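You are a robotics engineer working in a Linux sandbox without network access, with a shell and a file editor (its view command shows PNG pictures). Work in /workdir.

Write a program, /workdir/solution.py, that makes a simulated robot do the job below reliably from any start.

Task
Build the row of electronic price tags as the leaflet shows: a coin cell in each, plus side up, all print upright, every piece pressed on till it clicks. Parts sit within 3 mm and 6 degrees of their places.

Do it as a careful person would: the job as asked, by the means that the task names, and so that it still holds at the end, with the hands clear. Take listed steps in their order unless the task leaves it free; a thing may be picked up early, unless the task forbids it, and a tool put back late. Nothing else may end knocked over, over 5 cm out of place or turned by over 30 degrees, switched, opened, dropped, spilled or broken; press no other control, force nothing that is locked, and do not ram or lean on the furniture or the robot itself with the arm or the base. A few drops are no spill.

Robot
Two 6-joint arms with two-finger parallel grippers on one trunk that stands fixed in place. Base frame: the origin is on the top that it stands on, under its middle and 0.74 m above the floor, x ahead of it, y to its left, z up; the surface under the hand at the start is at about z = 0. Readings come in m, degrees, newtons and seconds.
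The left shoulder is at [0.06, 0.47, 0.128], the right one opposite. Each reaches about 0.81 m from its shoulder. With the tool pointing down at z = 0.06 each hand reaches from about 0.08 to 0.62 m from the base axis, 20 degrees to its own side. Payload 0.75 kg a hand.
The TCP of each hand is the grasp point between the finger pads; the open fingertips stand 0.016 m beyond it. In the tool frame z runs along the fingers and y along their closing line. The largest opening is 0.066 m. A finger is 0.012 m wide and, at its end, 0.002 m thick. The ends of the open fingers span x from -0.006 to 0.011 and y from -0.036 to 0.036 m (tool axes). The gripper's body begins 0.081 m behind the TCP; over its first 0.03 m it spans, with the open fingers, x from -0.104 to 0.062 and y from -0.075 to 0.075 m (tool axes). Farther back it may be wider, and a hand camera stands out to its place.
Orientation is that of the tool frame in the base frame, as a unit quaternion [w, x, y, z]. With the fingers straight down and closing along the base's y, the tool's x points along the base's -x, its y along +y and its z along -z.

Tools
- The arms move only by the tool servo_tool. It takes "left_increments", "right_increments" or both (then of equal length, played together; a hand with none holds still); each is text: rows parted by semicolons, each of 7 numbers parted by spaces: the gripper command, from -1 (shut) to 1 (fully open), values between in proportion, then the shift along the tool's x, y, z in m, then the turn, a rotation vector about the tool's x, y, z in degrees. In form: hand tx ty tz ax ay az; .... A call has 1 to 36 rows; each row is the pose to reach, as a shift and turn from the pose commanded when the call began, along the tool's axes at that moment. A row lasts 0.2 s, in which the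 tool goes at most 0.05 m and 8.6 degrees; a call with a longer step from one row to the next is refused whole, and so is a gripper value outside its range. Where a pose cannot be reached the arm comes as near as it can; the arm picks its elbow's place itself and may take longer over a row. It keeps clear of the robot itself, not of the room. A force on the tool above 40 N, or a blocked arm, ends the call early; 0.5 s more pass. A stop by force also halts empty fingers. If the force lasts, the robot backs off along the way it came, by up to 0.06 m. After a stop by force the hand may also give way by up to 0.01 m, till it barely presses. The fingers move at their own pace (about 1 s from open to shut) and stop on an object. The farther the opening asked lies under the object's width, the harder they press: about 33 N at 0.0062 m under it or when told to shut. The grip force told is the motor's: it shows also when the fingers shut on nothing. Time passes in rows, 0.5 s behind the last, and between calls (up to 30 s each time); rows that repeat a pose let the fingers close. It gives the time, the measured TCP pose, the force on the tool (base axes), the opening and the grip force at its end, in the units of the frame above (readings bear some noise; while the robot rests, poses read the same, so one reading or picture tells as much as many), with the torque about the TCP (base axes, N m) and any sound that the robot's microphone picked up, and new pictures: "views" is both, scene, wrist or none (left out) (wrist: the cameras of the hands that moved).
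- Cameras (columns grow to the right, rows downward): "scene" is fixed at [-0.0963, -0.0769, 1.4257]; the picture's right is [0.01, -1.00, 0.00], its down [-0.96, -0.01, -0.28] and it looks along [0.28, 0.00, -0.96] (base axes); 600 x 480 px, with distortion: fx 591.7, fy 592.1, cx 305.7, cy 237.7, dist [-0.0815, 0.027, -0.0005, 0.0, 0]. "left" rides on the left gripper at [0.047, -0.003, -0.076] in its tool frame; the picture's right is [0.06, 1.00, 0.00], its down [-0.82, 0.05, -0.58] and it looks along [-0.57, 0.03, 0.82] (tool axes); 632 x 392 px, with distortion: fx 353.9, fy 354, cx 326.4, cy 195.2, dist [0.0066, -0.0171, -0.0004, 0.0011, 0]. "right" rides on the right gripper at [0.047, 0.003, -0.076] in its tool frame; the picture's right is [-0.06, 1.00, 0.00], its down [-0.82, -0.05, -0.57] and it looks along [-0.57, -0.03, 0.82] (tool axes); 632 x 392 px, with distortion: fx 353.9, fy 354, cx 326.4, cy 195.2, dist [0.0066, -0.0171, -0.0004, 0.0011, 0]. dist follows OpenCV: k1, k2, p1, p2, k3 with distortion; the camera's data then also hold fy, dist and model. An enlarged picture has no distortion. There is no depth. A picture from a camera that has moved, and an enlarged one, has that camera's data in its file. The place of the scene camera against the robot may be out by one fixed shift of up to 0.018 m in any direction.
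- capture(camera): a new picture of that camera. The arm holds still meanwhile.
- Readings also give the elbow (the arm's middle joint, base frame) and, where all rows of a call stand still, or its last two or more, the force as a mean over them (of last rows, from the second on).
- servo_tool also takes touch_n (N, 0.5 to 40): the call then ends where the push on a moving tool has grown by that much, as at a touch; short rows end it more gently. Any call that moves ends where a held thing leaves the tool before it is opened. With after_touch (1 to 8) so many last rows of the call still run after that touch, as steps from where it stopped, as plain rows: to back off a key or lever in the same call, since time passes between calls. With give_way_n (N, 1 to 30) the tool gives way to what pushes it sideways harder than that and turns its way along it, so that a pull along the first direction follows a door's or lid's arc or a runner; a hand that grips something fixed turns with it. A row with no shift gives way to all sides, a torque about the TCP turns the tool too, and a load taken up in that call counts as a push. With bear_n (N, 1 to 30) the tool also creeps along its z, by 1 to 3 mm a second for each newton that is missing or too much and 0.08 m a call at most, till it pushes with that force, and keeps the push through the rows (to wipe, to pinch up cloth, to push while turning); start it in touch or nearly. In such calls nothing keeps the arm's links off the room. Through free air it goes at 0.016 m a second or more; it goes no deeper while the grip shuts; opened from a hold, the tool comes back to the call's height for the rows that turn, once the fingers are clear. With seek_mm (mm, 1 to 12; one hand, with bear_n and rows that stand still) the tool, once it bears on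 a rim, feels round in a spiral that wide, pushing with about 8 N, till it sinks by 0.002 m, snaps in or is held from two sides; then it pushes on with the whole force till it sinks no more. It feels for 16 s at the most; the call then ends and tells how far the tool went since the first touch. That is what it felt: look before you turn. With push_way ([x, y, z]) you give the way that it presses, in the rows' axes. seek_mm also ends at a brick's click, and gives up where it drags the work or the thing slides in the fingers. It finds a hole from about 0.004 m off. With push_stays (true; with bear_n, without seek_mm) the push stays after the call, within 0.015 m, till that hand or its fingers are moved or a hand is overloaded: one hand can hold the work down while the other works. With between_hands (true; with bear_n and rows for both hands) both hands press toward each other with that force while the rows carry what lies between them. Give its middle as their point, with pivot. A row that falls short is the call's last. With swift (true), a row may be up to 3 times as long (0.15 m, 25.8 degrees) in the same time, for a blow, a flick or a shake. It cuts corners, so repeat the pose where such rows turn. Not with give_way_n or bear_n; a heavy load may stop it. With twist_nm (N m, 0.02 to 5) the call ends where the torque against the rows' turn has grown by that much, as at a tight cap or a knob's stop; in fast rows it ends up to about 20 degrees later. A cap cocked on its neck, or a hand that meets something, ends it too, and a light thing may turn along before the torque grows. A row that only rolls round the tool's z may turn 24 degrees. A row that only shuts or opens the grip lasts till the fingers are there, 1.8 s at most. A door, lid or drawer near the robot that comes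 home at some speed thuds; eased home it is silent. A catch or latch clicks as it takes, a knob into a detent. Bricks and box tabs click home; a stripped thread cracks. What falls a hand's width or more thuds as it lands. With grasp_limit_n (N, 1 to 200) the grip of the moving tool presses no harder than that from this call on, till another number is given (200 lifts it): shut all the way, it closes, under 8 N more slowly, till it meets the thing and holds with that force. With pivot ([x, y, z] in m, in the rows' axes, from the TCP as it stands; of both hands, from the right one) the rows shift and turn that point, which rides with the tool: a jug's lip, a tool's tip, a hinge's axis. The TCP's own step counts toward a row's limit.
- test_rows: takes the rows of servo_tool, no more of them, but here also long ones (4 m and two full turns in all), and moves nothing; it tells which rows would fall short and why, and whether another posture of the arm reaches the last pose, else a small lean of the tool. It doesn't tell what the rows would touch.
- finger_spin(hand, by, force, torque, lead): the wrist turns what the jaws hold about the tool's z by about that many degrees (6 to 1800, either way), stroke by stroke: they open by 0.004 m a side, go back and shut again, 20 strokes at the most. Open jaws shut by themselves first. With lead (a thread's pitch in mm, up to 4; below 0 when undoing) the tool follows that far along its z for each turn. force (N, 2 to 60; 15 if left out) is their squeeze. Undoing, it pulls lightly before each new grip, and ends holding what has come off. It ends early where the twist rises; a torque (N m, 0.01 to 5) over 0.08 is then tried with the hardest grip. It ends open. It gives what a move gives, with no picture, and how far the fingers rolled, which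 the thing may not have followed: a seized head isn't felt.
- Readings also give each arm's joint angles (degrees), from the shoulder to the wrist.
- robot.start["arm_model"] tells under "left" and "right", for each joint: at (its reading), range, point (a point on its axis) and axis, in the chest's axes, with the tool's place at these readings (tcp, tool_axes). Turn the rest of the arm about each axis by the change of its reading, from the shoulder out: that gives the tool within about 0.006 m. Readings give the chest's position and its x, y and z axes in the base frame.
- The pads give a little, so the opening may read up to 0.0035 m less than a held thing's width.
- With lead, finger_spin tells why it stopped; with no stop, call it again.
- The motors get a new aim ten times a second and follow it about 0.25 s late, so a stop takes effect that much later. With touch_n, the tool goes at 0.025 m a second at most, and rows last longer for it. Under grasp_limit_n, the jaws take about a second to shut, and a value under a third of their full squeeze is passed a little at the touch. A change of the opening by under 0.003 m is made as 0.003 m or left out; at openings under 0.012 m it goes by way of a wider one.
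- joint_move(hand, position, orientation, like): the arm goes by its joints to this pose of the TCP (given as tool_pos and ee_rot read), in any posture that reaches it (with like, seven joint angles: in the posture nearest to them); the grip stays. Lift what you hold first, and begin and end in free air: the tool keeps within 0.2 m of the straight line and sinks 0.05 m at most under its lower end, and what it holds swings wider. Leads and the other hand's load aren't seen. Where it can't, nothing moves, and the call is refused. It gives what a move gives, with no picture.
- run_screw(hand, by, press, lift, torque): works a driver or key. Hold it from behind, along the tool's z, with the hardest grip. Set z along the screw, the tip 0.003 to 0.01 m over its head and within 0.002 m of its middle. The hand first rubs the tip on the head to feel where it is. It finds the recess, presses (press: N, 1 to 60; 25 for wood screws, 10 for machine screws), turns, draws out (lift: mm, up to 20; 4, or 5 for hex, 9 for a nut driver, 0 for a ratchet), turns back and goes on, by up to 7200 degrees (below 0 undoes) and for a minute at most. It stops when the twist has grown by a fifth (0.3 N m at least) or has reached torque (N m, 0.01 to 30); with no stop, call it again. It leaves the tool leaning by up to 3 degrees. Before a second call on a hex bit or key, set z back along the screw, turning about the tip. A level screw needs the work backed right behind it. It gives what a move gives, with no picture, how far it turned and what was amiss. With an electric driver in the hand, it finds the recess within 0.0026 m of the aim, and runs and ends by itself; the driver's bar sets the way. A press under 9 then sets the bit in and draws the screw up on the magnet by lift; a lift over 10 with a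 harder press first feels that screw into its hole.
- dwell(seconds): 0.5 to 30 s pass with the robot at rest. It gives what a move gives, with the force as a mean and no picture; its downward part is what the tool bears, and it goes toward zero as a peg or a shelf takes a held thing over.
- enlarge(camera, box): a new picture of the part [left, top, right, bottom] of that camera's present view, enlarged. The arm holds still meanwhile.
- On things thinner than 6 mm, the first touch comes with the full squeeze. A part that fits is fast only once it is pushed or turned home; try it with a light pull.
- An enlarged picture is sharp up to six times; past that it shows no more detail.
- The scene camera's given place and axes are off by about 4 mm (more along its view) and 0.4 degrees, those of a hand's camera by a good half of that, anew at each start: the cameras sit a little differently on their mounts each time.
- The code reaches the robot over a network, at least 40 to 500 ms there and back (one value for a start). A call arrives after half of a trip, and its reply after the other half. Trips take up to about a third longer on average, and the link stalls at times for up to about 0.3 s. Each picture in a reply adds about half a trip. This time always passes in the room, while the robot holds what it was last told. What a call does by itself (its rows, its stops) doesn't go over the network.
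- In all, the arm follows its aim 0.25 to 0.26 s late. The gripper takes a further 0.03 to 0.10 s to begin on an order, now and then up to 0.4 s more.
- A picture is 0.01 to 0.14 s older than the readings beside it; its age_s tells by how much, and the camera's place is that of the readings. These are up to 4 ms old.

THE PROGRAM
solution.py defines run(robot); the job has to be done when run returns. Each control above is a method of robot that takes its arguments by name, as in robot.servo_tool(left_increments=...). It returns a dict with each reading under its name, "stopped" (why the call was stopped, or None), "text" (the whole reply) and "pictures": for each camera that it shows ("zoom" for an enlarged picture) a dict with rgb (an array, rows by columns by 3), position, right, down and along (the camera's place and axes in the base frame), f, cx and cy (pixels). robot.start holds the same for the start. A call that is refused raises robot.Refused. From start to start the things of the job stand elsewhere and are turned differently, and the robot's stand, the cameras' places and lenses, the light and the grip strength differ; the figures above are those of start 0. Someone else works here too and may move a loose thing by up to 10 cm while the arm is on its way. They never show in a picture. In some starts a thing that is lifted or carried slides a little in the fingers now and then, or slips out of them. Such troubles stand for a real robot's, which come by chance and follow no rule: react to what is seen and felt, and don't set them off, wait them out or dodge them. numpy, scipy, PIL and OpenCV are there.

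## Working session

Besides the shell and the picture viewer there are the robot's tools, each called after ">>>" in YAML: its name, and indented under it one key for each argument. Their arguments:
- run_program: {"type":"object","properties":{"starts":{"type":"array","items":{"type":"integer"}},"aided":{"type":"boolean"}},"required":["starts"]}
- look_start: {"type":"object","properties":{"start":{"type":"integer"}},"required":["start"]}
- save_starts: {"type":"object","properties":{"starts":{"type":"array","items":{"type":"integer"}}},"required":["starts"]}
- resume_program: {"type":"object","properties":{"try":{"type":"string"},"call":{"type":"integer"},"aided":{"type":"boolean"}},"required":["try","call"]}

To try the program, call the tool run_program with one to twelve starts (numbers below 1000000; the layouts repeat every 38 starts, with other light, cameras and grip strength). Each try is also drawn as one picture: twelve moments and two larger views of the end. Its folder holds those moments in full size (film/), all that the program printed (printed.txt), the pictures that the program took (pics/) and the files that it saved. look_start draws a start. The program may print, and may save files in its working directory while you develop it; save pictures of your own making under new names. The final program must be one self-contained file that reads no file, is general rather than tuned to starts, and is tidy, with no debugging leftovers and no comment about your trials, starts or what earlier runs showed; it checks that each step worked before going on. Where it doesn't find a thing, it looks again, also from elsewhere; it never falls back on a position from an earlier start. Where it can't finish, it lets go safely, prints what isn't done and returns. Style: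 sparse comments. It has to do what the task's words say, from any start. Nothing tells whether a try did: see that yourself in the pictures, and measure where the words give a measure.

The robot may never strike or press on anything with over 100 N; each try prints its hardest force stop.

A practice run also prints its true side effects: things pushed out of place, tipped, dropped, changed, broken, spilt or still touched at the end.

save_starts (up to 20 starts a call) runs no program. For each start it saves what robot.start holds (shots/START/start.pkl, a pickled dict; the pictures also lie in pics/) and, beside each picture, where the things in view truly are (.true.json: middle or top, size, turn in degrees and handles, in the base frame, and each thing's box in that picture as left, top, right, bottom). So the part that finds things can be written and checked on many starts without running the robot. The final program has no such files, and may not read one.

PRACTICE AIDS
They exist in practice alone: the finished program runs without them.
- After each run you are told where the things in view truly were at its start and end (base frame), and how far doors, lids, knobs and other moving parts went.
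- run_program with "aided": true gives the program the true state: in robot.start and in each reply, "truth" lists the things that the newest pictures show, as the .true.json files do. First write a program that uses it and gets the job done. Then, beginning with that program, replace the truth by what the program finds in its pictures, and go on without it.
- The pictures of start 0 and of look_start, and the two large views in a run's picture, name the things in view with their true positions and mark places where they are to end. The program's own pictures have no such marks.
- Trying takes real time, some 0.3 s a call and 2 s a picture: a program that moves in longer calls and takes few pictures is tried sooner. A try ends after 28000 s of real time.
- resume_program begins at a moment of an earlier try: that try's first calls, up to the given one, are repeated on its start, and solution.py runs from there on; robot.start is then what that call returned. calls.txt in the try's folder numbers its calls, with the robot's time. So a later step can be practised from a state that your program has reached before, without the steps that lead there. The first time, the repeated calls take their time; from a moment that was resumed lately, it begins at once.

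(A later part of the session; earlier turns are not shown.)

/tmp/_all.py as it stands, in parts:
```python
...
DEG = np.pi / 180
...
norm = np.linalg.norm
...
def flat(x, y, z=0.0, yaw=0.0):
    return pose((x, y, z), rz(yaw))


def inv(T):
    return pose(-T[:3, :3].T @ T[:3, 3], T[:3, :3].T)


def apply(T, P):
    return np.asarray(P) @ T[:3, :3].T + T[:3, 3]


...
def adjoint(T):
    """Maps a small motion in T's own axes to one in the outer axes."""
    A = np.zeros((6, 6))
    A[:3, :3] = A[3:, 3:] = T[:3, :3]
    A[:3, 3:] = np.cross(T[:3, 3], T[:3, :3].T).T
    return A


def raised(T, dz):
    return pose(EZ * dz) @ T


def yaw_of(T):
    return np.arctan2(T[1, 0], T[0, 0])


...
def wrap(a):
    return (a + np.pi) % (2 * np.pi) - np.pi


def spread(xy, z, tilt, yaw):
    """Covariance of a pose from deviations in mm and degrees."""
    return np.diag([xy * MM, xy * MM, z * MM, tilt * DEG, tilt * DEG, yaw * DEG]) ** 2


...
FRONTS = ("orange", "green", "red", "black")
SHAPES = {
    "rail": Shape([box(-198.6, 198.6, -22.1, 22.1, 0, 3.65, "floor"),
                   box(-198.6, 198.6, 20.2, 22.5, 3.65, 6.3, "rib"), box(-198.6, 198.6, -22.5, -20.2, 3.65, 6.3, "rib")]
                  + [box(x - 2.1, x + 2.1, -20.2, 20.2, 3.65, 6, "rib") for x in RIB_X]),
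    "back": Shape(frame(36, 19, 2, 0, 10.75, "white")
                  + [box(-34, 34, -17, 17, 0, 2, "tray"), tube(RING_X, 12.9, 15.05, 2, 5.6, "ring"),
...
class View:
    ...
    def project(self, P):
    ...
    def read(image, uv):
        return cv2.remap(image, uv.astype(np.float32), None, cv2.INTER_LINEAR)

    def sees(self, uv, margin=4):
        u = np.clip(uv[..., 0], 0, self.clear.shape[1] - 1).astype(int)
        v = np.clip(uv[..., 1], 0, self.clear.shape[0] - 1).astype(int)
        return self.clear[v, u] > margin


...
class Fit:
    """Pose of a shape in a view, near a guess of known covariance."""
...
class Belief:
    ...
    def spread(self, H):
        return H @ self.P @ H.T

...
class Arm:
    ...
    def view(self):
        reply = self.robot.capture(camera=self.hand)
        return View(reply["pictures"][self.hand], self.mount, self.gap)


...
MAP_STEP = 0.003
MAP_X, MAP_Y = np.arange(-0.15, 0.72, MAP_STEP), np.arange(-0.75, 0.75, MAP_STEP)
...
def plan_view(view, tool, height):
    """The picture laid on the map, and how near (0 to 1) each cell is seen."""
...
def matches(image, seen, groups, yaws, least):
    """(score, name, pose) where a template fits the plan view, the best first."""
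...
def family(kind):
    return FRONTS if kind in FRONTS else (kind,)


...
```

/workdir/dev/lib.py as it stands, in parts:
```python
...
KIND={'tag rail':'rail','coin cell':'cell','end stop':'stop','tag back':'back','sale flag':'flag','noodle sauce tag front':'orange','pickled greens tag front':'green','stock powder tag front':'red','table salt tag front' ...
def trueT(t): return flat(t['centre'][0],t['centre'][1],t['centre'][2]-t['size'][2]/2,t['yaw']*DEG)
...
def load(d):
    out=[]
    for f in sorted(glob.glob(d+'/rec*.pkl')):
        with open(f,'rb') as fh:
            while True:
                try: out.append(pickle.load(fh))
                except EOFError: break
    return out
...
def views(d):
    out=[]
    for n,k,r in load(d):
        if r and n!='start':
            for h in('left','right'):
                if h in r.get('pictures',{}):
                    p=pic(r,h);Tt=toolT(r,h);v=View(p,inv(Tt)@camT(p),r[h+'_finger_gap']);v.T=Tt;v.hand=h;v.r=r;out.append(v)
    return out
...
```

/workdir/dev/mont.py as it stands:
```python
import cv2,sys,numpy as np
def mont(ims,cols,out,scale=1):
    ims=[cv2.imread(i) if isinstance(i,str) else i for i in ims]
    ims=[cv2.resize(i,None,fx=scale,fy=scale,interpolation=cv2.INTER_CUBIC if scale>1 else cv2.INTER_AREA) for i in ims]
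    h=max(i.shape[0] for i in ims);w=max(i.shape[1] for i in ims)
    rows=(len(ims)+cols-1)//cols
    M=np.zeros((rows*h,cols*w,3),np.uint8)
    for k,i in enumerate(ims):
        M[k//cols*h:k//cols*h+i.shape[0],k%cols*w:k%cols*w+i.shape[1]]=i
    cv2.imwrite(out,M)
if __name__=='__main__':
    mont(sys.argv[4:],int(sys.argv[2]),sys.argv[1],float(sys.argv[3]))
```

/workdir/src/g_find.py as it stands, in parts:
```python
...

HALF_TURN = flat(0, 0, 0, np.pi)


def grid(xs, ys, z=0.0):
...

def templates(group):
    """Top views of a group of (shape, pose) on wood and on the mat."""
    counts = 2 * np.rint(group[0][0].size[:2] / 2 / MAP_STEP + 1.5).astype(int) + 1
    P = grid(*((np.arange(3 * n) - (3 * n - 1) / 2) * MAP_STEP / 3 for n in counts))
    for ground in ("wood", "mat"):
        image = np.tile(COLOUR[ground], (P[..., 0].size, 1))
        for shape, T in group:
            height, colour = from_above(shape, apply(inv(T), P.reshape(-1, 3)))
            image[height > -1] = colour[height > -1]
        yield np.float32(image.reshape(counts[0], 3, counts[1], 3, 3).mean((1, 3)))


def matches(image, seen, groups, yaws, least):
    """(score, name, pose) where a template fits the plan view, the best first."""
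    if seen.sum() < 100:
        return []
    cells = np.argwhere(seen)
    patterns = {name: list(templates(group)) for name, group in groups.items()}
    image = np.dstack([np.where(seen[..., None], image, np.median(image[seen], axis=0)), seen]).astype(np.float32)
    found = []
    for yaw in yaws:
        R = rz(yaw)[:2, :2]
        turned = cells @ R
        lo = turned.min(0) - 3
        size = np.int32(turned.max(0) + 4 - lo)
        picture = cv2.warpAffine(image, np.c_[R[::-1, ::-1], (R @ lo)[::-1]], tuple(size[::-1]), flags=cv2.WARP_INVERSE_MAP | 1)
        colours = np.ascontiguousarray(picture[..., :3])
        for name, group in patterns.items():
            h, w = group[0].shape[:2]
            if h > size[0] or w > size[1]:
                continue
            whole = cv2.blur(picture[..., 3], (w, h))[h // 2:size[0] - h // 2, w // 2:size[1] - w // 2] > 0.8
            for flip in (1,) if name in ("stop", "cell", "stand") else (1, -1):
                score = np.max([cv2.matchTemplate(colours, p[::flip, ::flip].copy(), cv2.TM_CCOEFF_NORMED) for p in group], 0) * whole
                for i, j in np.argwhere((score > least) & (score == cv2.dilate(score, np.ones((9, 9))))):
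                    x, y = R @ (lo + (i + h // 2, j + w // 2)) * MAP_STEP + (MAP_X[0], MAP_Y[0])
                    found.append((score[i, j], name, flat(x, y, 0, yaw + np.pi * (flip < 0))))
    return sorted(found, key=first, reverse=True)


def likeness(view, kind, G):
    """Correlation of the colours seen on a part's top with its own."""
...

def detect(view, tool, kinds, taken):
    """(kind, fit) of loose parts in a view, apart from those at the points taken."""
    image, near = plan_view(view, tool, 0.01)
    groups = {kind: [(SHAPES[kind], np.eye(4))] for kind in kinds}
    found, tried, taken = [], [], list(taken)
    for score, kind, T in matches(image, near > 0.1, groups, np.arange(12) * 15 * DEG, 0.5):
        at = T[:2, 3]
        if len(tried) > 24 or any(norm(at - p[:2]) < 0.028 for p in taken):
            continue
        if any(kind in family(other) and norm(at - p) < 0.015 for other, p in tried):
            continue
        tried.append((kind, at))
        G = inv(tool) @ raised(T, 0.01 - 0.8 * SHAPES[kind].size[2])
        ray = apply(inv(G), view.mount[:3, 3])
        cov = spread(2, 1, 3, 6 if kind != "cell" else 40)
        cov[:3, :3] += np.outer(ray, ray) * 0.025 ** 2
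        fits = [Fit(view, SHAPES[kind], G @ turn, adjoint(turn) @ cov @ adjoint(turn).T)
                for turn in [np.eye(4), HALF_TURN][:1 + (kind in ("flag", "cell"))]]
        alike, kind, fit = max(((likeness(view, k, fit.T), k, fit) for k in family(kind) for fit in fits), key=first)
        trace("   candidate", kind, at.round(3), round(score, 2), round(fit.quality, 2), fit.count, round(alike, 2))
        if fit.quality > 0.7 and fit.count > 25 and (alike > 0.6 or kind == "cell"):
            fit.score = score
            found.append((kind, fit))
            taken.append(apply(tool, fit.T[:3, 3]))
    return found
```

View /workdir/dev/m.png

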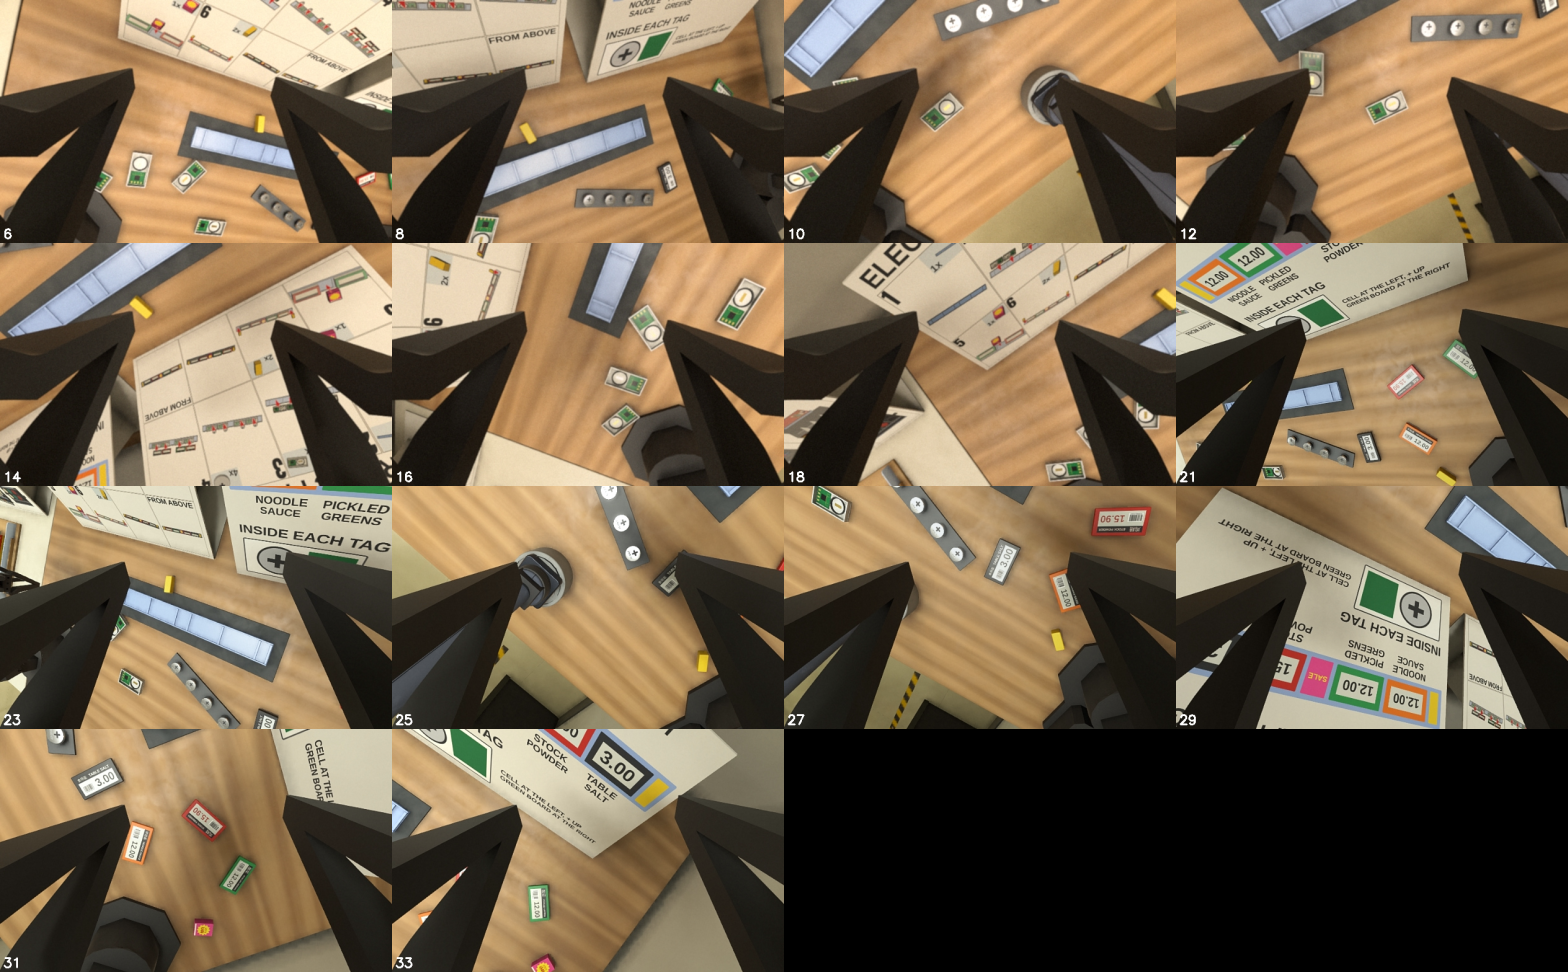

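```bash
cd /workdir/dev && cat > t11.py <<'EOF'
# labelled fits: every detector candidate with its fit, cached
from lib import *
out=[]
for d in sys.argv[2:]:
    V=[v for v in views(d) if v.T[2,3]>.2]
    tr=[]
    for n,k,r in load(d):
        for t in (r or {}).get('truth',[]):
            if KIND.get(t['name']) not in(None,'rail','stand','cell') and all(norm(np.subtract(t['centre'],o['centre']))>.01 for o in tr):tr.append(t)
    for i,v in enumerate(V):
        image,near=plan_view(v,v.T,.01)
        M=matches(image,near>.1,{k:[(SHAPES[k],np.eye(4))] for k in('back','flag','stop')+FRONTS},np.arange(12)*15*DEG,.4)
        out.append((d,i,[(s,k,T) for s,k,T in M],tr))
pickle.dump(out,open(sys.argv[1],'wb'))
EOF
sed -i 's/^                    p=pic(r,h);Tt=toolT(r,h);v=View(p,inv(Tt)@camT(p),r\[h+._finger_gap.\]);/                    p=pic(r,h);Tt=toolT(last,h);v=View(p,inv(Tt)@camT(p),last[h+"_finger_gap"]);v.last=last;/; s/^        if r and n!=.start.:$/        if r and "left_tool_pos" in r:last=r\n        if r and n!="start":/' lib.py && sed -n '/^def views/,/return out/p' lib.py && time python3 t11.py /tmp/m18.pkl /workdir/runs/018_start{7,10,20,24} && python3 - <<'EOF'
from lib import *
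O=pickle.load(open('/tmp/m18.pkl','rb'));cache={}
for d,i,M,tr in O:
    if d not in cache:cache={d:views(d)}
    v=cache[d][i];row=[]
    for t in tr:
        k=KIND[t['name']];P=apply(inv(v.T)@trueT(t),SHAPES[k].corners);vis=v.sees(v.project(P)).mean();far=norm(P.mean(0)-v.mount[:3,3])
        if vis<1 or far>.56:continue
        c=[(s,kk) for s,kk,T in M if norm(T[:2,3]-t['centre'][:2])<.045 and kk in family(k)]
        row.append('%s %.2f:%s'%(k[:3],far,'%.2f'%c[0][0] if c else '-'))
    print(d[-2:],i,len(M),sum(s>.5 for s,_,_ in M),' '.join(row))
EOF
```

```text
def views(d):
    out=[]
    for n,k,r in load(d):
        if r and "left_tool_pos" in r:last=r
        if r and n!="start":
            for h in('left','right'):
                if h in r.get('pictures',{}):
                    p=pic(r,h);Tt=toolT(last,h);v=View(p,inv(Tt)@camT(p),last[h+"_finger_gap"]);v.last=last;v.T=Tt;v.hand=h;v.r=r;out.append(v)
    return out
t7 0 2024 656 bac 0.46:0.55 bac 0.52:0.67 bac 0.54:0.65 bac 0.49:0.70
t7 1 1932 491 sto 0.51:0.78 bac 0.47:0.65
t7 2 1976 643 bac 0.40:0.75
t7 3 2065 741 bac 0.42:0.68 ora 0.47:0.78 bac 0.39:0.47
t7 4 1168 224 sto 0.51:0.74
t7 5 2236 806 bac 0.40:0.43 bac 0.39:0.51 bac 0.44:0.69
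t7 6 1886 595 
t7 7 2101 622 fla 0.46:0.85 red 0.46:0.80 bla 0.52:0.80 sto 0.45:0.83
t7 8 2070 459 sto 0.47:0.72 bac 0.55:0.58
t7 9 2005 678 ora 0.39:0.82
t7 10 2239 826 ora 0.43:0.78 red 0.41:0.79
t7 11 1362 246 sto 0.44:0.75
t7 12 2156 628 gre 0.46:0.89 red 0.39:0.81 sto 0.41:0.88
t7 13 2146 621 gre 0.46:0.90 fla 0.48:0.82
10 0 2061 642 sto 0.52:0.77 bac 0.50:0.60 bac 0.48:0.80
10 1 2137 517 sto 0.44:0.83
10 2 2087 737 bac 0.41:0.62
10 3 2112 753 bac 0.41:0.73
10 4 1343 253 sto 0.41:0.82
10 5 2366 654 bac 0.47:0.50 bac 0.43:0.69 bac 0.43:0.62
10 6 2085 659 
10 7 1887 510 ora 0.51:0.79 red 0.47:0.83 bla 0.55:0.75 sto 0.54:0.64
10 8 1999 522 sto 0.52:0.74
10 9 1902 747 sto 0.48:0.59
10 10 1971 718 ora 0.41:0.57 red 0.40:0.84 bla 0.40:0.80 sto 0.45:0.84
10 11 1083 168 
10 12 1875 482 gre 0.44:0.83 fla 0.49:0.80 red 0.39:0.81 bla 0.41:0.77
10 13 1930 570 gre 0.47:0.82 fla 0.53:-
20 0 1848 604 bac 0.45:0.44 bac 0.52:0.71 sto 0.56:0.72
20 1 1757 468 sto 0.53:0.70 bac 0.47:0.73 sto 0.46:0.77
20 2 1772 527 sto 0.40:0.84
20 3 1702 610 sto 0.44:0.68 bac 0.43:0.70 bac 0.38:0.50
20 4 1391 372 sto 0.43:0.80
20 5 2403 816 bac 0.42:0.47 bac 0.49:0.61 bac 0.44:0.70
20 6 1976 603 bac 0.50:0.68 bac 0.45:0.50
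20 7 2012 633 ora 0.51:0.78 red 0.44:0.78 bla 0.46:0.84
20 8 1794 513 sto 0.53:0.71 ora 0.48:0.78 sto 0.50:0.73
20 9 1806 538 sto 0.39:0.76 fla 0.45:0.64
20 10 1964 692 sto 0.43:0.69 ora 0.39:0.79 fla 0.44:0.75
20 11 1630 306 bla 0.39:0.83
20 12 2189 688 ora 0.39:0.79 gre 0.47:0.85
20 13 1876 521 gre 0.51:0.84 red 0.45:0.75
24 0 1914 664 bac 0.54:0.70 bac 0.54:0.66 bac 0.45:0.53 bac 0.48:0.76 sto 0.48:0.62
24 1 1776 426 ora 0.53:0.73
24 2 1635 579 sto 0.40:0.70
24 3 2103 794 bac 0.40:0.79 bac 0.43:0.71 sto 0.39:0.49
24 4 1014 228 
24 5 2052 729 bac 0.40:0.83 bac 0.40:0.70 bac 0.41:0.57 sto 0.39:0.84
24 6 1279 436 
24 7 1953 569 ora 0.53:0.74 gre 0.52:0.78 fla 0.47:0.71 bla 0.46:0.82
24 8 2088 532 ora 0.45:0.74
24 9 1893 584 sto 0.40:0.58
24 10 2240 773 gre 0.40:0.84 bla 0.41:0.79
24 11 1332 216 ora 0.41:0.75
24 12 2067 650 fla 0.42:0.80 red 0.49:0.85 bla 0.40:0.80
24 13 2210 591 red 0.50:0.86
real	1m47.787s
user	1m47.620s
sys	0m0.887s
```

```bash
cd /workdir/dev && cat > t12.py <<'EOF'
from lib import *
ims=[]
for d in sorted(glob.glob('/workdir/runs/018_*'))+sorted(glob.glob('/workdir/runs/009_*')):
    V=[v for v in views(d) if v.T[2,3]>.2];best=0;M=0
    for v in V:
        im,near=plan_view(v,v.T,0);M=np.where((near>best)[...,None],im,M);best=np.maximum(best,near)
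    ims.append(np.ascontiguousarray(M[::-1,::-1,::-1].astype('u1')))
mont(ims,4,'m.png',.85)
EOF
python3 t12.py
```

```text
(no output)
```

View /workdir/dev/m.png

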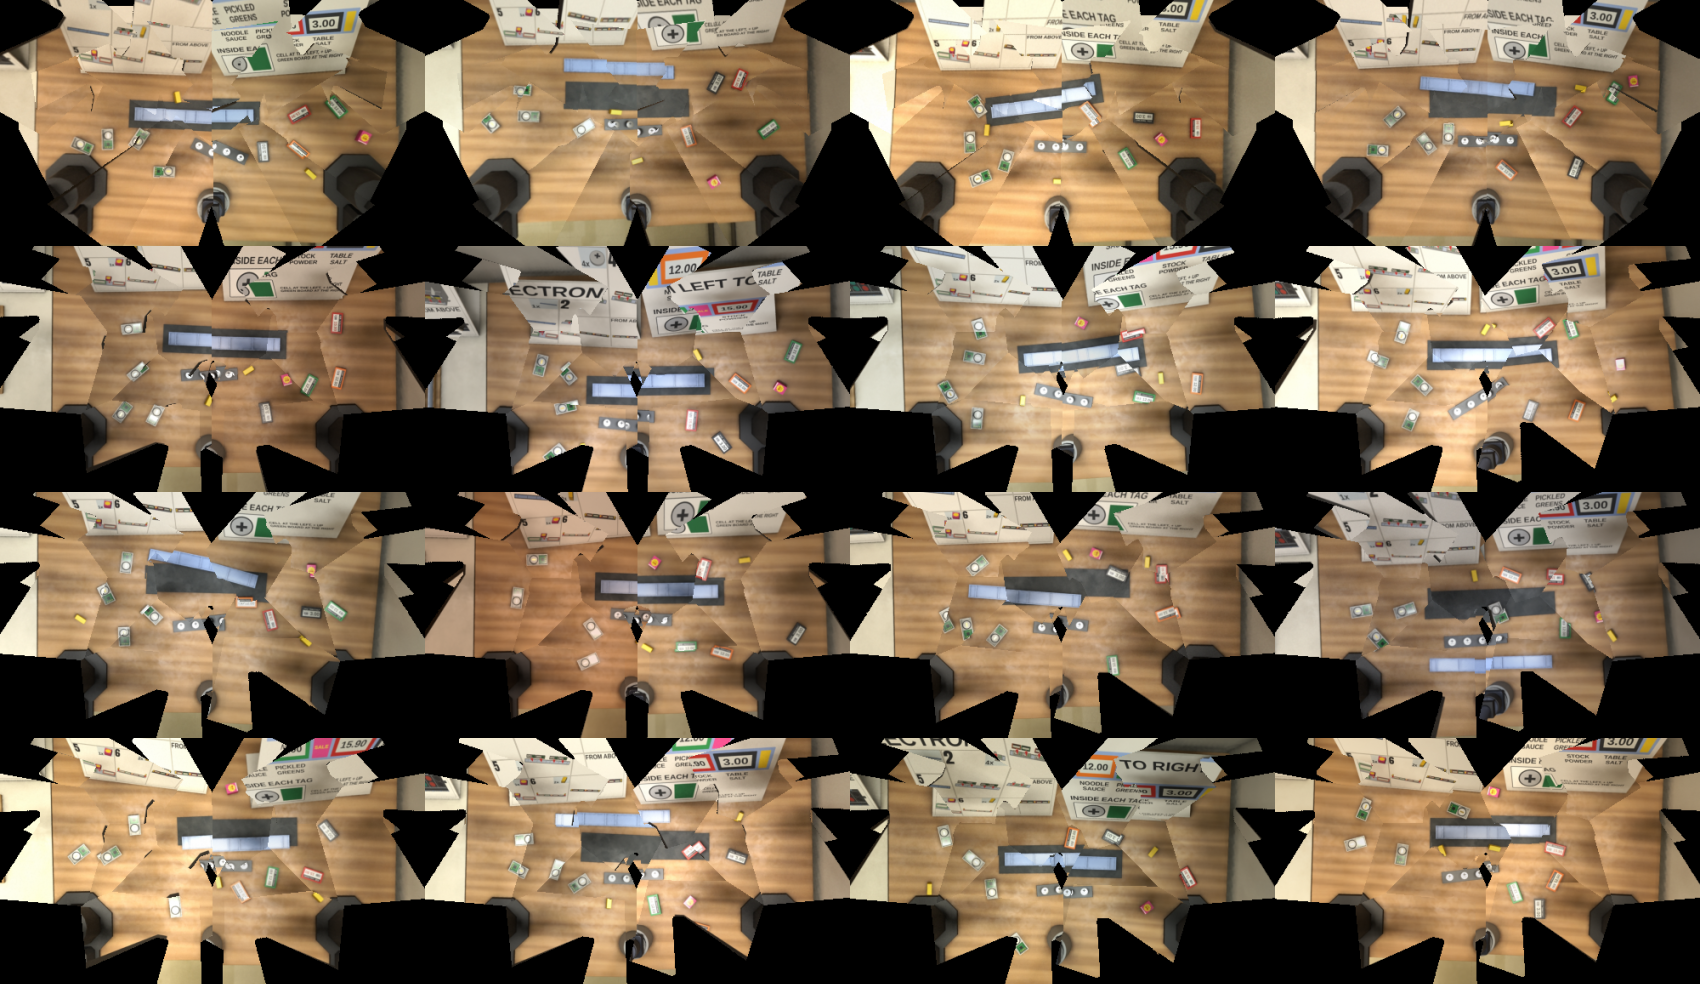

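```bash
cd /workdir && python3 - <<'EOF'
p='src/g_find.py';s=open(p).read()
s=s.replace('''def templates(group):''','''def grounds(image, seen):
    """Where the plan view shows wood, and where something as dark and grey as the mat."""
    logs = np.log(cv2.blur(image, (2, 2)) + 8)
    tint = logs[..., :2] - logs[..., 1:]
    woody = seen & (norm(tint - (0.33, 0.45), axis=2) < 0.24)
    typical = np.median(tint[woody], axis=0) if woody.any() else np.array([0.33, 0.45])
    along, across = tint @ typical / (typical @ typical), tint @ (typical[::-1] * (1, -1)) / norm(typical)
    level = np.median(logs[woody, 0]) if woody.any() else 5.0
    return seen & (abs(along - 1) < 0.42) & (abs(across) < 0.08), seen & (norm(tint, axis=2) < 0.3) & (logs[..., 0] < level - 0.3)


def cells_of(P):
    index = np.rint((P[..., :2] - (MAP_X[0], MAP_Y[0])) / MAP_STEP).astype(int)
    return np.clip(index[..., 0], 0, len(MAP_X) - 1), np.clip(index[..., 1], 0, len(MAP_Y) - 1)


def templates(group):''')
s=s.replace('''        yield np.float32(image.reshape(counts[0], 3, counts[1], 3, 3).mean((1, 3)))''','''        yield cv2.GaussianBlur(np.float32(image.reshape(counts[0], 3, counts[1], 3, 3).mean((1, 3))), (0, 0), BLUR)''')
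s=s.replace('''    image = np.dstack([np.where(seen[..., None], image, np.median(image[seen], axis=0)), seen]).astype(np.float32)
''','''    image = cv2.GaussianBlur(np.where(seen[..., None], image, np.median(image[seen], axis=0)), (0, 0), BLUR * 0.7)
    image = np.dstack([image, seen]).astype(np.float32)
''')
s=s.replace("HALF_TURN = flat(0, 0, 0, np.pi)\n","HALF_TURN = flat(0, 0, 0, np.pi)\nBLUR = 1.0\n")
open(p,'w').write(s)
EOF
cd dev && cat > t12.py <<'EOF'
from lib import *
ims=[]
for d in sorted(glob.glob('/workdir/runs/018_*'))+sorted(glob.glob('/workdir/runs/009_*')):
    V=[v for v in views(d) if v.T[2,3]>.2];best=0;M=0
    for v in V:
        im,near=plan_view(v,v.T,0);w,m=grounds(im,near>0);im[w]=(0,0,200);im[m]=(0,90,0);M=np.where((near>best)[...,None],im,M);best=np.maximum(best,near)
    ims.append(np.ascontiguousarray(M[::-1,::-1,::-1].astype('u1')))
mont(ims,4,'m.png',.7)
EOF
python3 t12.py
```

```text
(no output)
```

View /workdir/dev/m.png

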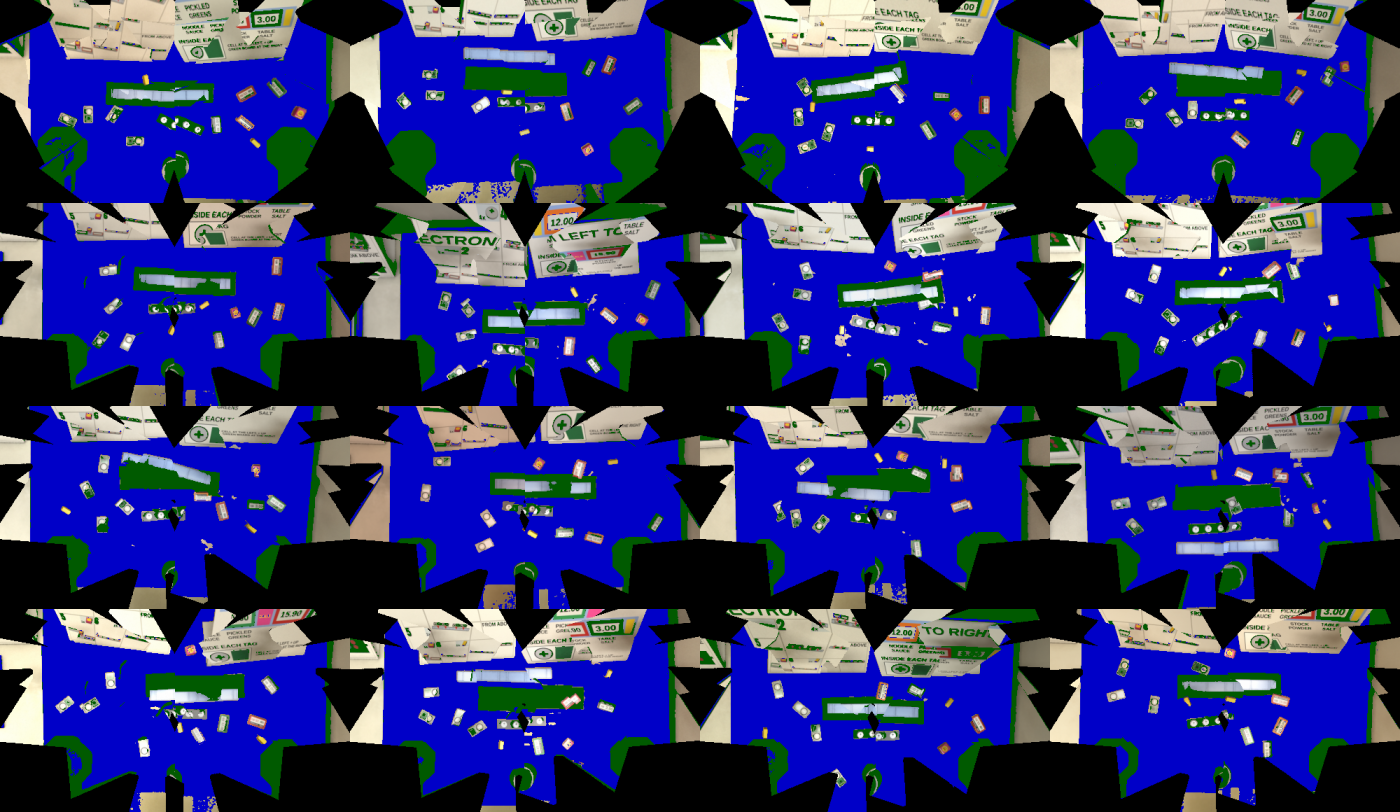

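```bash
cd /workdir && python3 - <<'EOF'
p='src/g_find.py';s=open(p).read()
i=s.index('def detect(')
s=s[:i]+'''def outline(shape, margin):
    corners = shape.corners + np.sign(shape.corners) * margin
    return np.vstack(np.linspace(corners, np.roll(corners, 1, 0), 6, endpoint=False))


def detect(view, tool, kinds, taken):
    """(kind, fit) of loose parts in a view, apart from those at the points taken."""
    image, near = plan_view(view, tool, 0.01)
    seen = near > 0.1
    wood, dark = grounds(image, seen)
    ground = wood | dark | ~seen
    groups = {kind: [(SHAPES[kind], np.eye(4))] for kind in kinds}
    rims = {kind: (outline(SHAPES[kind], -0.3 * SHAPES[kind].size[:2].min()), outline(SHAPES[kind], 0.009)) for kind in kinds}
    found, tried, taken = [], [], list(taken)
    for score, kind, T in matches(image, seen, groups, np.arange(12) * 15 * DEG, 0.5):
        at = T[:2, 3]
        inner, outer = (cells_of(apply(T, rim)) for rim in rims[kind])
        if wood[inner].mean() > 0.35 or ground[inner].mean() > 0.8 or ground[outer].mean() < 0.65:
            continue
        if len(tried) > 20 or any(norm(at - p[:2]) < 0.028 for p in taken):
            continue
        if any(kind in family(other) and norm(at - p) < 0.015 for other, p in tried):
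            continue
        tried.append((kind, at))
        G = inv(tool) @ raised(T, 0.01 - 0.8 * SHAPES[kind].size[2])
        ray = apply(inv(G), view.mount[:3, 3])
        cov = spread(2, 1, 3, 6 if kind != "cell" else 40)
        cov[:3, :3] += np.outer(ray, ray) * 0.025 ** 2
        fits = [Fit(view, SHAPES[kind], G @ turn, adjoint(turn) @ cov @ adjoint(turn).T)
                for turn in [np.eye(4), HALF_TURN][:1 + (kind != "stop")]]
        trace("   candidate", kind, T, score, fits)
        alike, kind, fit = max(((likeness(view, k, fit.T), k, fit) for k in family(kind) for fit in fits), key=first)
        if fit.quality > 0.7 and fit.count > 25 and (alike > 0.6 or kind == "cell"):
            fit.score = score
            found.append((kind, fit))
            taken.append(apply(tool, fit.T[:3, 3]))
    return found
'''
open(p,'w').write(s)
EOF
cd dev && cat >> lib.py <<'EOF'
def truths(d):
    tr=[]
    for n,k,r in load(d):
        for t in (r or {}).get('truth',[]):
            if KIND.get(t['name']) and all(o['name']!=t['name'] or norm(np.subtract(t['centre'],o['centre']))>.01 for o in tr):tr.append(t)
    return tr
EOF
cat > t11.py <<'EOF'
from lib import *
out=[]
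def trace(*a):cur.append(a[1:])
for d in sys.argv[2:]:
    V=[v for v in views(d) if v.T[2,3]>.2];tr=[t for t in truths(d) if KIND[t['name']] not in('rail','stand','cell')];t0=time.time()
    for i,v in enumerate(V):
        cur=[];detect(v,v.T,('back','flag','stop')+FRONTS,[]);rows=[]
        for k,T,sc,fits in cur:
            t=min(tr,key=lambda t:norm(T[:2,3]-t['centre'][:2]));ok=norm(T[:2,3]-t['centre'][:2])<.05 and KIND[t['name']] in family(k) and abs(wrap(2*(yaw_of(T)-t['yaw']*DEG)))<50*DEG
            rows.append(dict(k=k,T=T,sc=sc,t=t,ok=ok,fits=[(f.T,f.quality,f.count) for f in fits]))
        vis=[t for t in tr if v.sees(v.project(P:=apply(inv(v.T)@trueT(t),SHAPES[KIND[t['name']]].corners)),10).all() and norm(P.mean(0)-v.mount[:3,3])<.53]
        out.append((d,i,rows,vis))
    print(d[-8:],'%.1f s/view'%((time.time()-t0)/len(V)),flush=True)
pickle.dump(out,open(sys.argv[1],'wb'))
EOF
export OMP_NUM_THREADS=1; (python3 t11.py /tmp/ma.pkl /workdir/runs/018_start{7,10,20,24} /workdir/runs/009_start{0,2,3} &  python3 t11.py /tmp/mb.pkl /workdir/runs/009_start{5,9,12,13,17,19,25,31,34}; wait) | tr '\n' ' '
cat > t13.py <<'EOF'
from lib import *
import collections
O=pickle.load(open('/tmp/ma.pkl','rb'))+pickle.load(open('/tmp/mb.pkl','rb'));cache={};R=collections.defaultdict(list);miss=collections.Counter();tot=collections.Counter()
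for d,i,rows,vis in O:
    if d not in cache:cache={d:[v for v in views(d) if v.T[2,3]>.2]}
    v=cache[d][i]
    for t in vis:
        f=family(KIND[t['name']])[0];tot[f]+=1
        if not any(r['ok'] and r['t'] is t for r in rows):miss[f]+=1
    for r in rows:
        al,k,(T,q,n)=max(((likeness(v,k,f[0]),k,f) for k in family(r['k']) for f in r['fits']),key=first)
        right=k==KIND[r['t']['name']];up=k=='stop' or abs(wrap(yaw_of(v.T@T)-r['t']['yaw']*DEG))<.5
        R[family(k)[0],r['ok']].append((r['sc'],q,n,al,right,up))
print(tot,miss)
for key in sorted(R):
    a=np.array(R[key],float);print(key,len(a),'right %.2f up %.2f'%tuple(a[:,4:].mean(0)));print(np.percentile(a[:,:4],[0,3,10,50] if key[1] else [50,90,97,100],axis=0).T.round(2).tolist())
EOF
python3 t13.py
```

```text
9_start5 3.8 s/view 8_start7 3.4 s/view _start10 3.4 s/view 9_start9 4.2 s/view _start20 2.5 s/view _start12 3.5 s/view _start24 2.8 s/view _start13 3.2 s/view 9_start0 2.9 s/view _start17 3.1 s/view 9_start2 3.0 s/view _start19 2.8 s/view 9_start3 2.8 s/view _start25 2.9 s/view _start31 3.0 s/view _start34 3.0 s/view Counter({'back': 141, 'orange': 125, 'stop': 78, 'flag': 33}) Counter({'back': 141, 'orange': 125, 'stop': 78, 'flag': 33})
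```

```bash
cd /workdir/dev && sed -i 's/^def trace(\*a):cur.append(a\[1:\])/import lib\nlib.trace=lambda *a:cur.append(a[1:])/' t11.py && export OMP_NUM_THREADS=1; (python3 t11.py /tmp/ma.pkl /workdir/runs/018_start{7,10,20,24} /workdir/runs/009_start{0,2,3} &  python3 t11.py /tmp/mb.pkl /workdir/runs/009_start{5,9,12,13,17,19,25,31,34}; wait) >/dev/null; python3 t13.py
```

```text
Counter({'back': 141, 'orange': 125, 'stop': 78, 'flag': 33}) Counter({'back': 23, 'stop': 3, 'flag': 3})
('back', np.False_) 1240 right 0.27 up 0.12
[[0.62, 0.66, 0.69, 0.76], [0.2, 0.31, 0.37, 0.59], [278.0, 323.1, 343.0, 373.0], [0.46, 0.52, 0.54, 0.63]]
('back', np.True_) 183 right 1.00 up 0.90
[[0.51, 0.53, 0.56, 0.76], [0.0, 0.23, 0.45, 0.82], [0.0, 192.46, 221.2, 288.0], [0.15, 0.27, 0.5, 0.77]]
('flag', np.False_) 118 right 0.05 up 0.25
[[0.54, 0.59, 0.62, 0.67], [0.53, 0.73, 0.83, 0.89], [71.5, 84.0, 93.0, 98.0], [-0.32, 0.51, 0.61, 0.71]]
('flag', np.True_) 35 right 1.00 up 1.00
[[0.58, 0.59, 0.64, 0.83], [0.85, 0.89, 0.92, 0.99], [52.0, 53.1, 58.0, 72.0], [0.45, 0.63, 0.83, 0.88]]
('orange', np.False_) 1194 right 0.05 up 0.18
[[0.6, 0.68, 0.74, 0.82], [0.27, 0.51, 0.62, 0.77], [153.0, 179.0, 191.0, 206.0], [0.6, 0.72, 0.74, 0.91]]
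('orange', np.True_) 186 right 0.93 up 0.90
[[0.53, 0.62, 0.76, 0.86], [0.25, 0.43, 0.68, 0.97], [106.0, 116.65, 132.0, 162.0], [0.49, 0.6, 0.8, 0.89]]
('stop', np.False_) 135 right 0.21 up 1.00
[[0.54, 0.61, 0.69, 0.89], [0.42, 0.67, 0.74, 1.0], [44.0, 56.0, 60.98, 66.0], [0.18, 0.69, 0.91, 0.99]]
('stop', np.True_) 98 right 1.00 up 1.00
[[0.52, 0.57, 0.66, 0.82], [0.26, 0.84, 0.89, 0.98], [27.0, 31.91, 35.0, 45.0], [-0.02, 0.92, 0.96, 0.98]]
```

```bash
cd /workdir/dev && cat > t14.py <<'EOF'
from lib import *
import collections
O=pickle.load(open('/tmp/ma.pkl','rb'))+pickle.load(open('/tmp/mb.pkl','rb'));cache={};C=collections.Counter();ims=[];good=collections.Counter();tot=collections.Counter()
for d,i,rows,vis in O:
    if d not in cache:cache={d:[v for v in views(d) if v.T[2,3]>.2]};tr=truths(d)
    v=cache[d][i]
    for r in rows:
        if not r['ok']:
            t=min(tr,key=lambda t:(dd:=lambda t:norm(np.maximum(abs(apply(inv(trueT(t)),r['T'][:3,3]))[:2]-SHAPES[KIND[t['name']]].size[:2]/2,0)))(t))
            C[KIND[t['name']] if dd(t)<.04 else 'other']+=1
    for t in vis:
        k=KIND[t['name']];rs=[r for r in rows if r['ok'] and r['t'] is t];q=max([f[1] for r in rs for f in r['fits']]+[0]);tot[family(k)[0]]+=1;good[family(k)[0]]+=q>.7
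        if q<=.7:
            u=v.project(apply(inv(v.T),t['centre'])).astype(int);im=cv2.getRectSubPix(v.rgb[...,::-1].astype('u1'),(110,110),tuple(map(float,u)));im=cv2.resize(im,None,fx=1.4,fy=1.4)
            cv2.putText(im,'%s %d %d %.2f'%(k[:2],len(rows),len(rs),q),(2,12),0,.45,(255,255,0),1);ims.append(im)
print(C,tot,good);mont(ims[:60],10,'m.png')
EOF
python3 t14.py
```

```text
Traceback (most recent call last):
  File "/workdir/dev/t14.py", line 10, in <module>
    C[KIND[t['name']] if dd(t)<.04 else 'other']+=1
                         ^^
NameError: name 'dd' is not defined. Did you mean: 'd'?
```

View /workdir/dev/m.png

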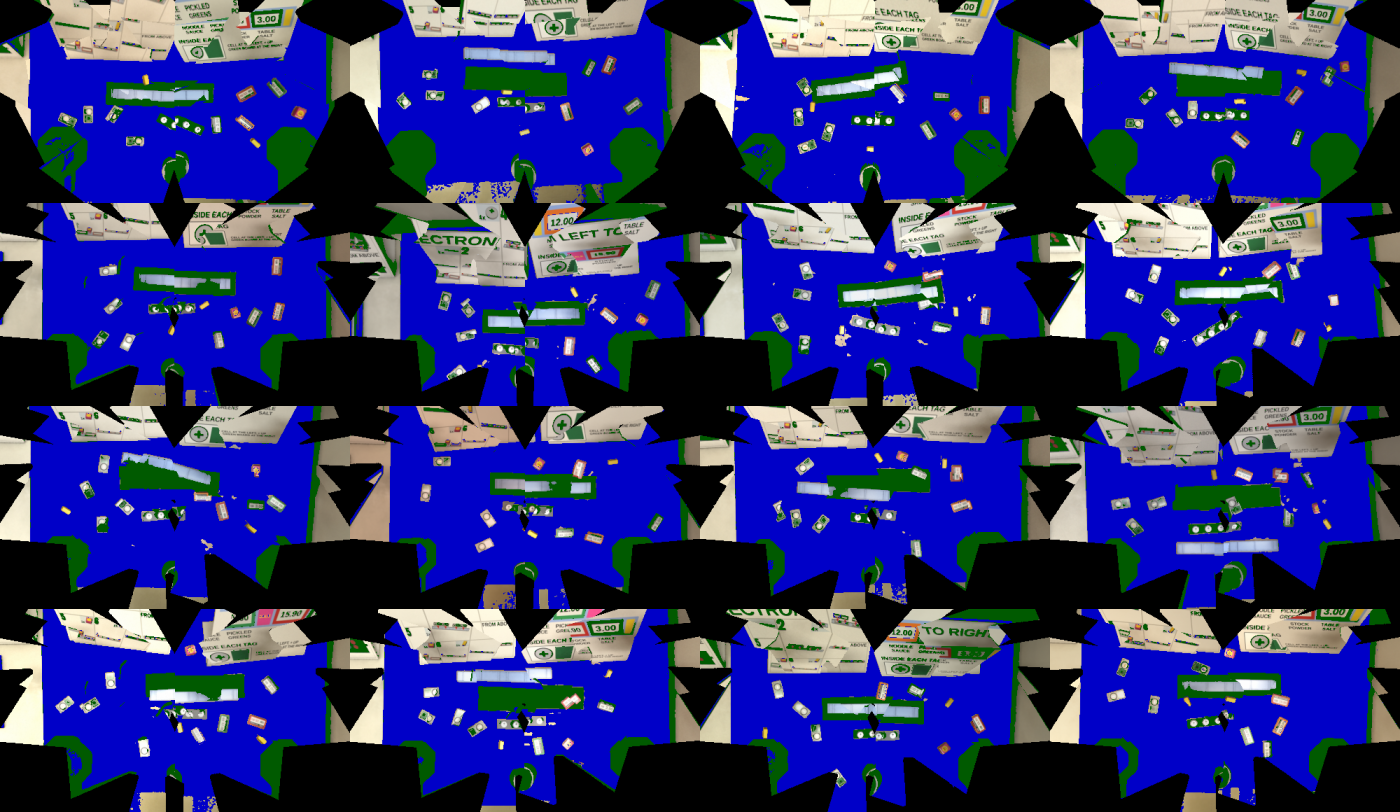

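```bash
cd /workdir/dev && python3 - <<'EOF'
s=open('t14.py').read()
s=s.replace("t=min(tr,key=lambda t:(dd:=lambda t:norm(np.maximum(abs(apply(inv(trueT(t)),r['T'][:3,3]))[:2]-SHAPES[KIND[t['name']]].size[:2]/2,0)))(t))","dd=lambda t:norm(np.maximum(abs(apply(inv(trueT(t)),r['T'][:3,3]))[:2]-SHAPES[KIND[t['name']]].size[:2]/2,0));t=min(tr,key=dd)")
open('t14.py','w').write(s)
EOF
rm m.png; python3 t14.py
```

```text
Counter({'rail': 1340, 'other': 931, 'back': 221, 'cell': 49, 'stand': 48, 'red': 29, 'black': 22, 'stop': 15, 'orange': 12, 'flag': 11, 'green': 9}) Counter({'back': 141, 'orange': 125, 'stop': 78, 'flag': 33}) Counter({'orange': np.int64(123), 'back': np.int64(110), 'stop': np.int64(75), 'flag': np.int64(30)})
```

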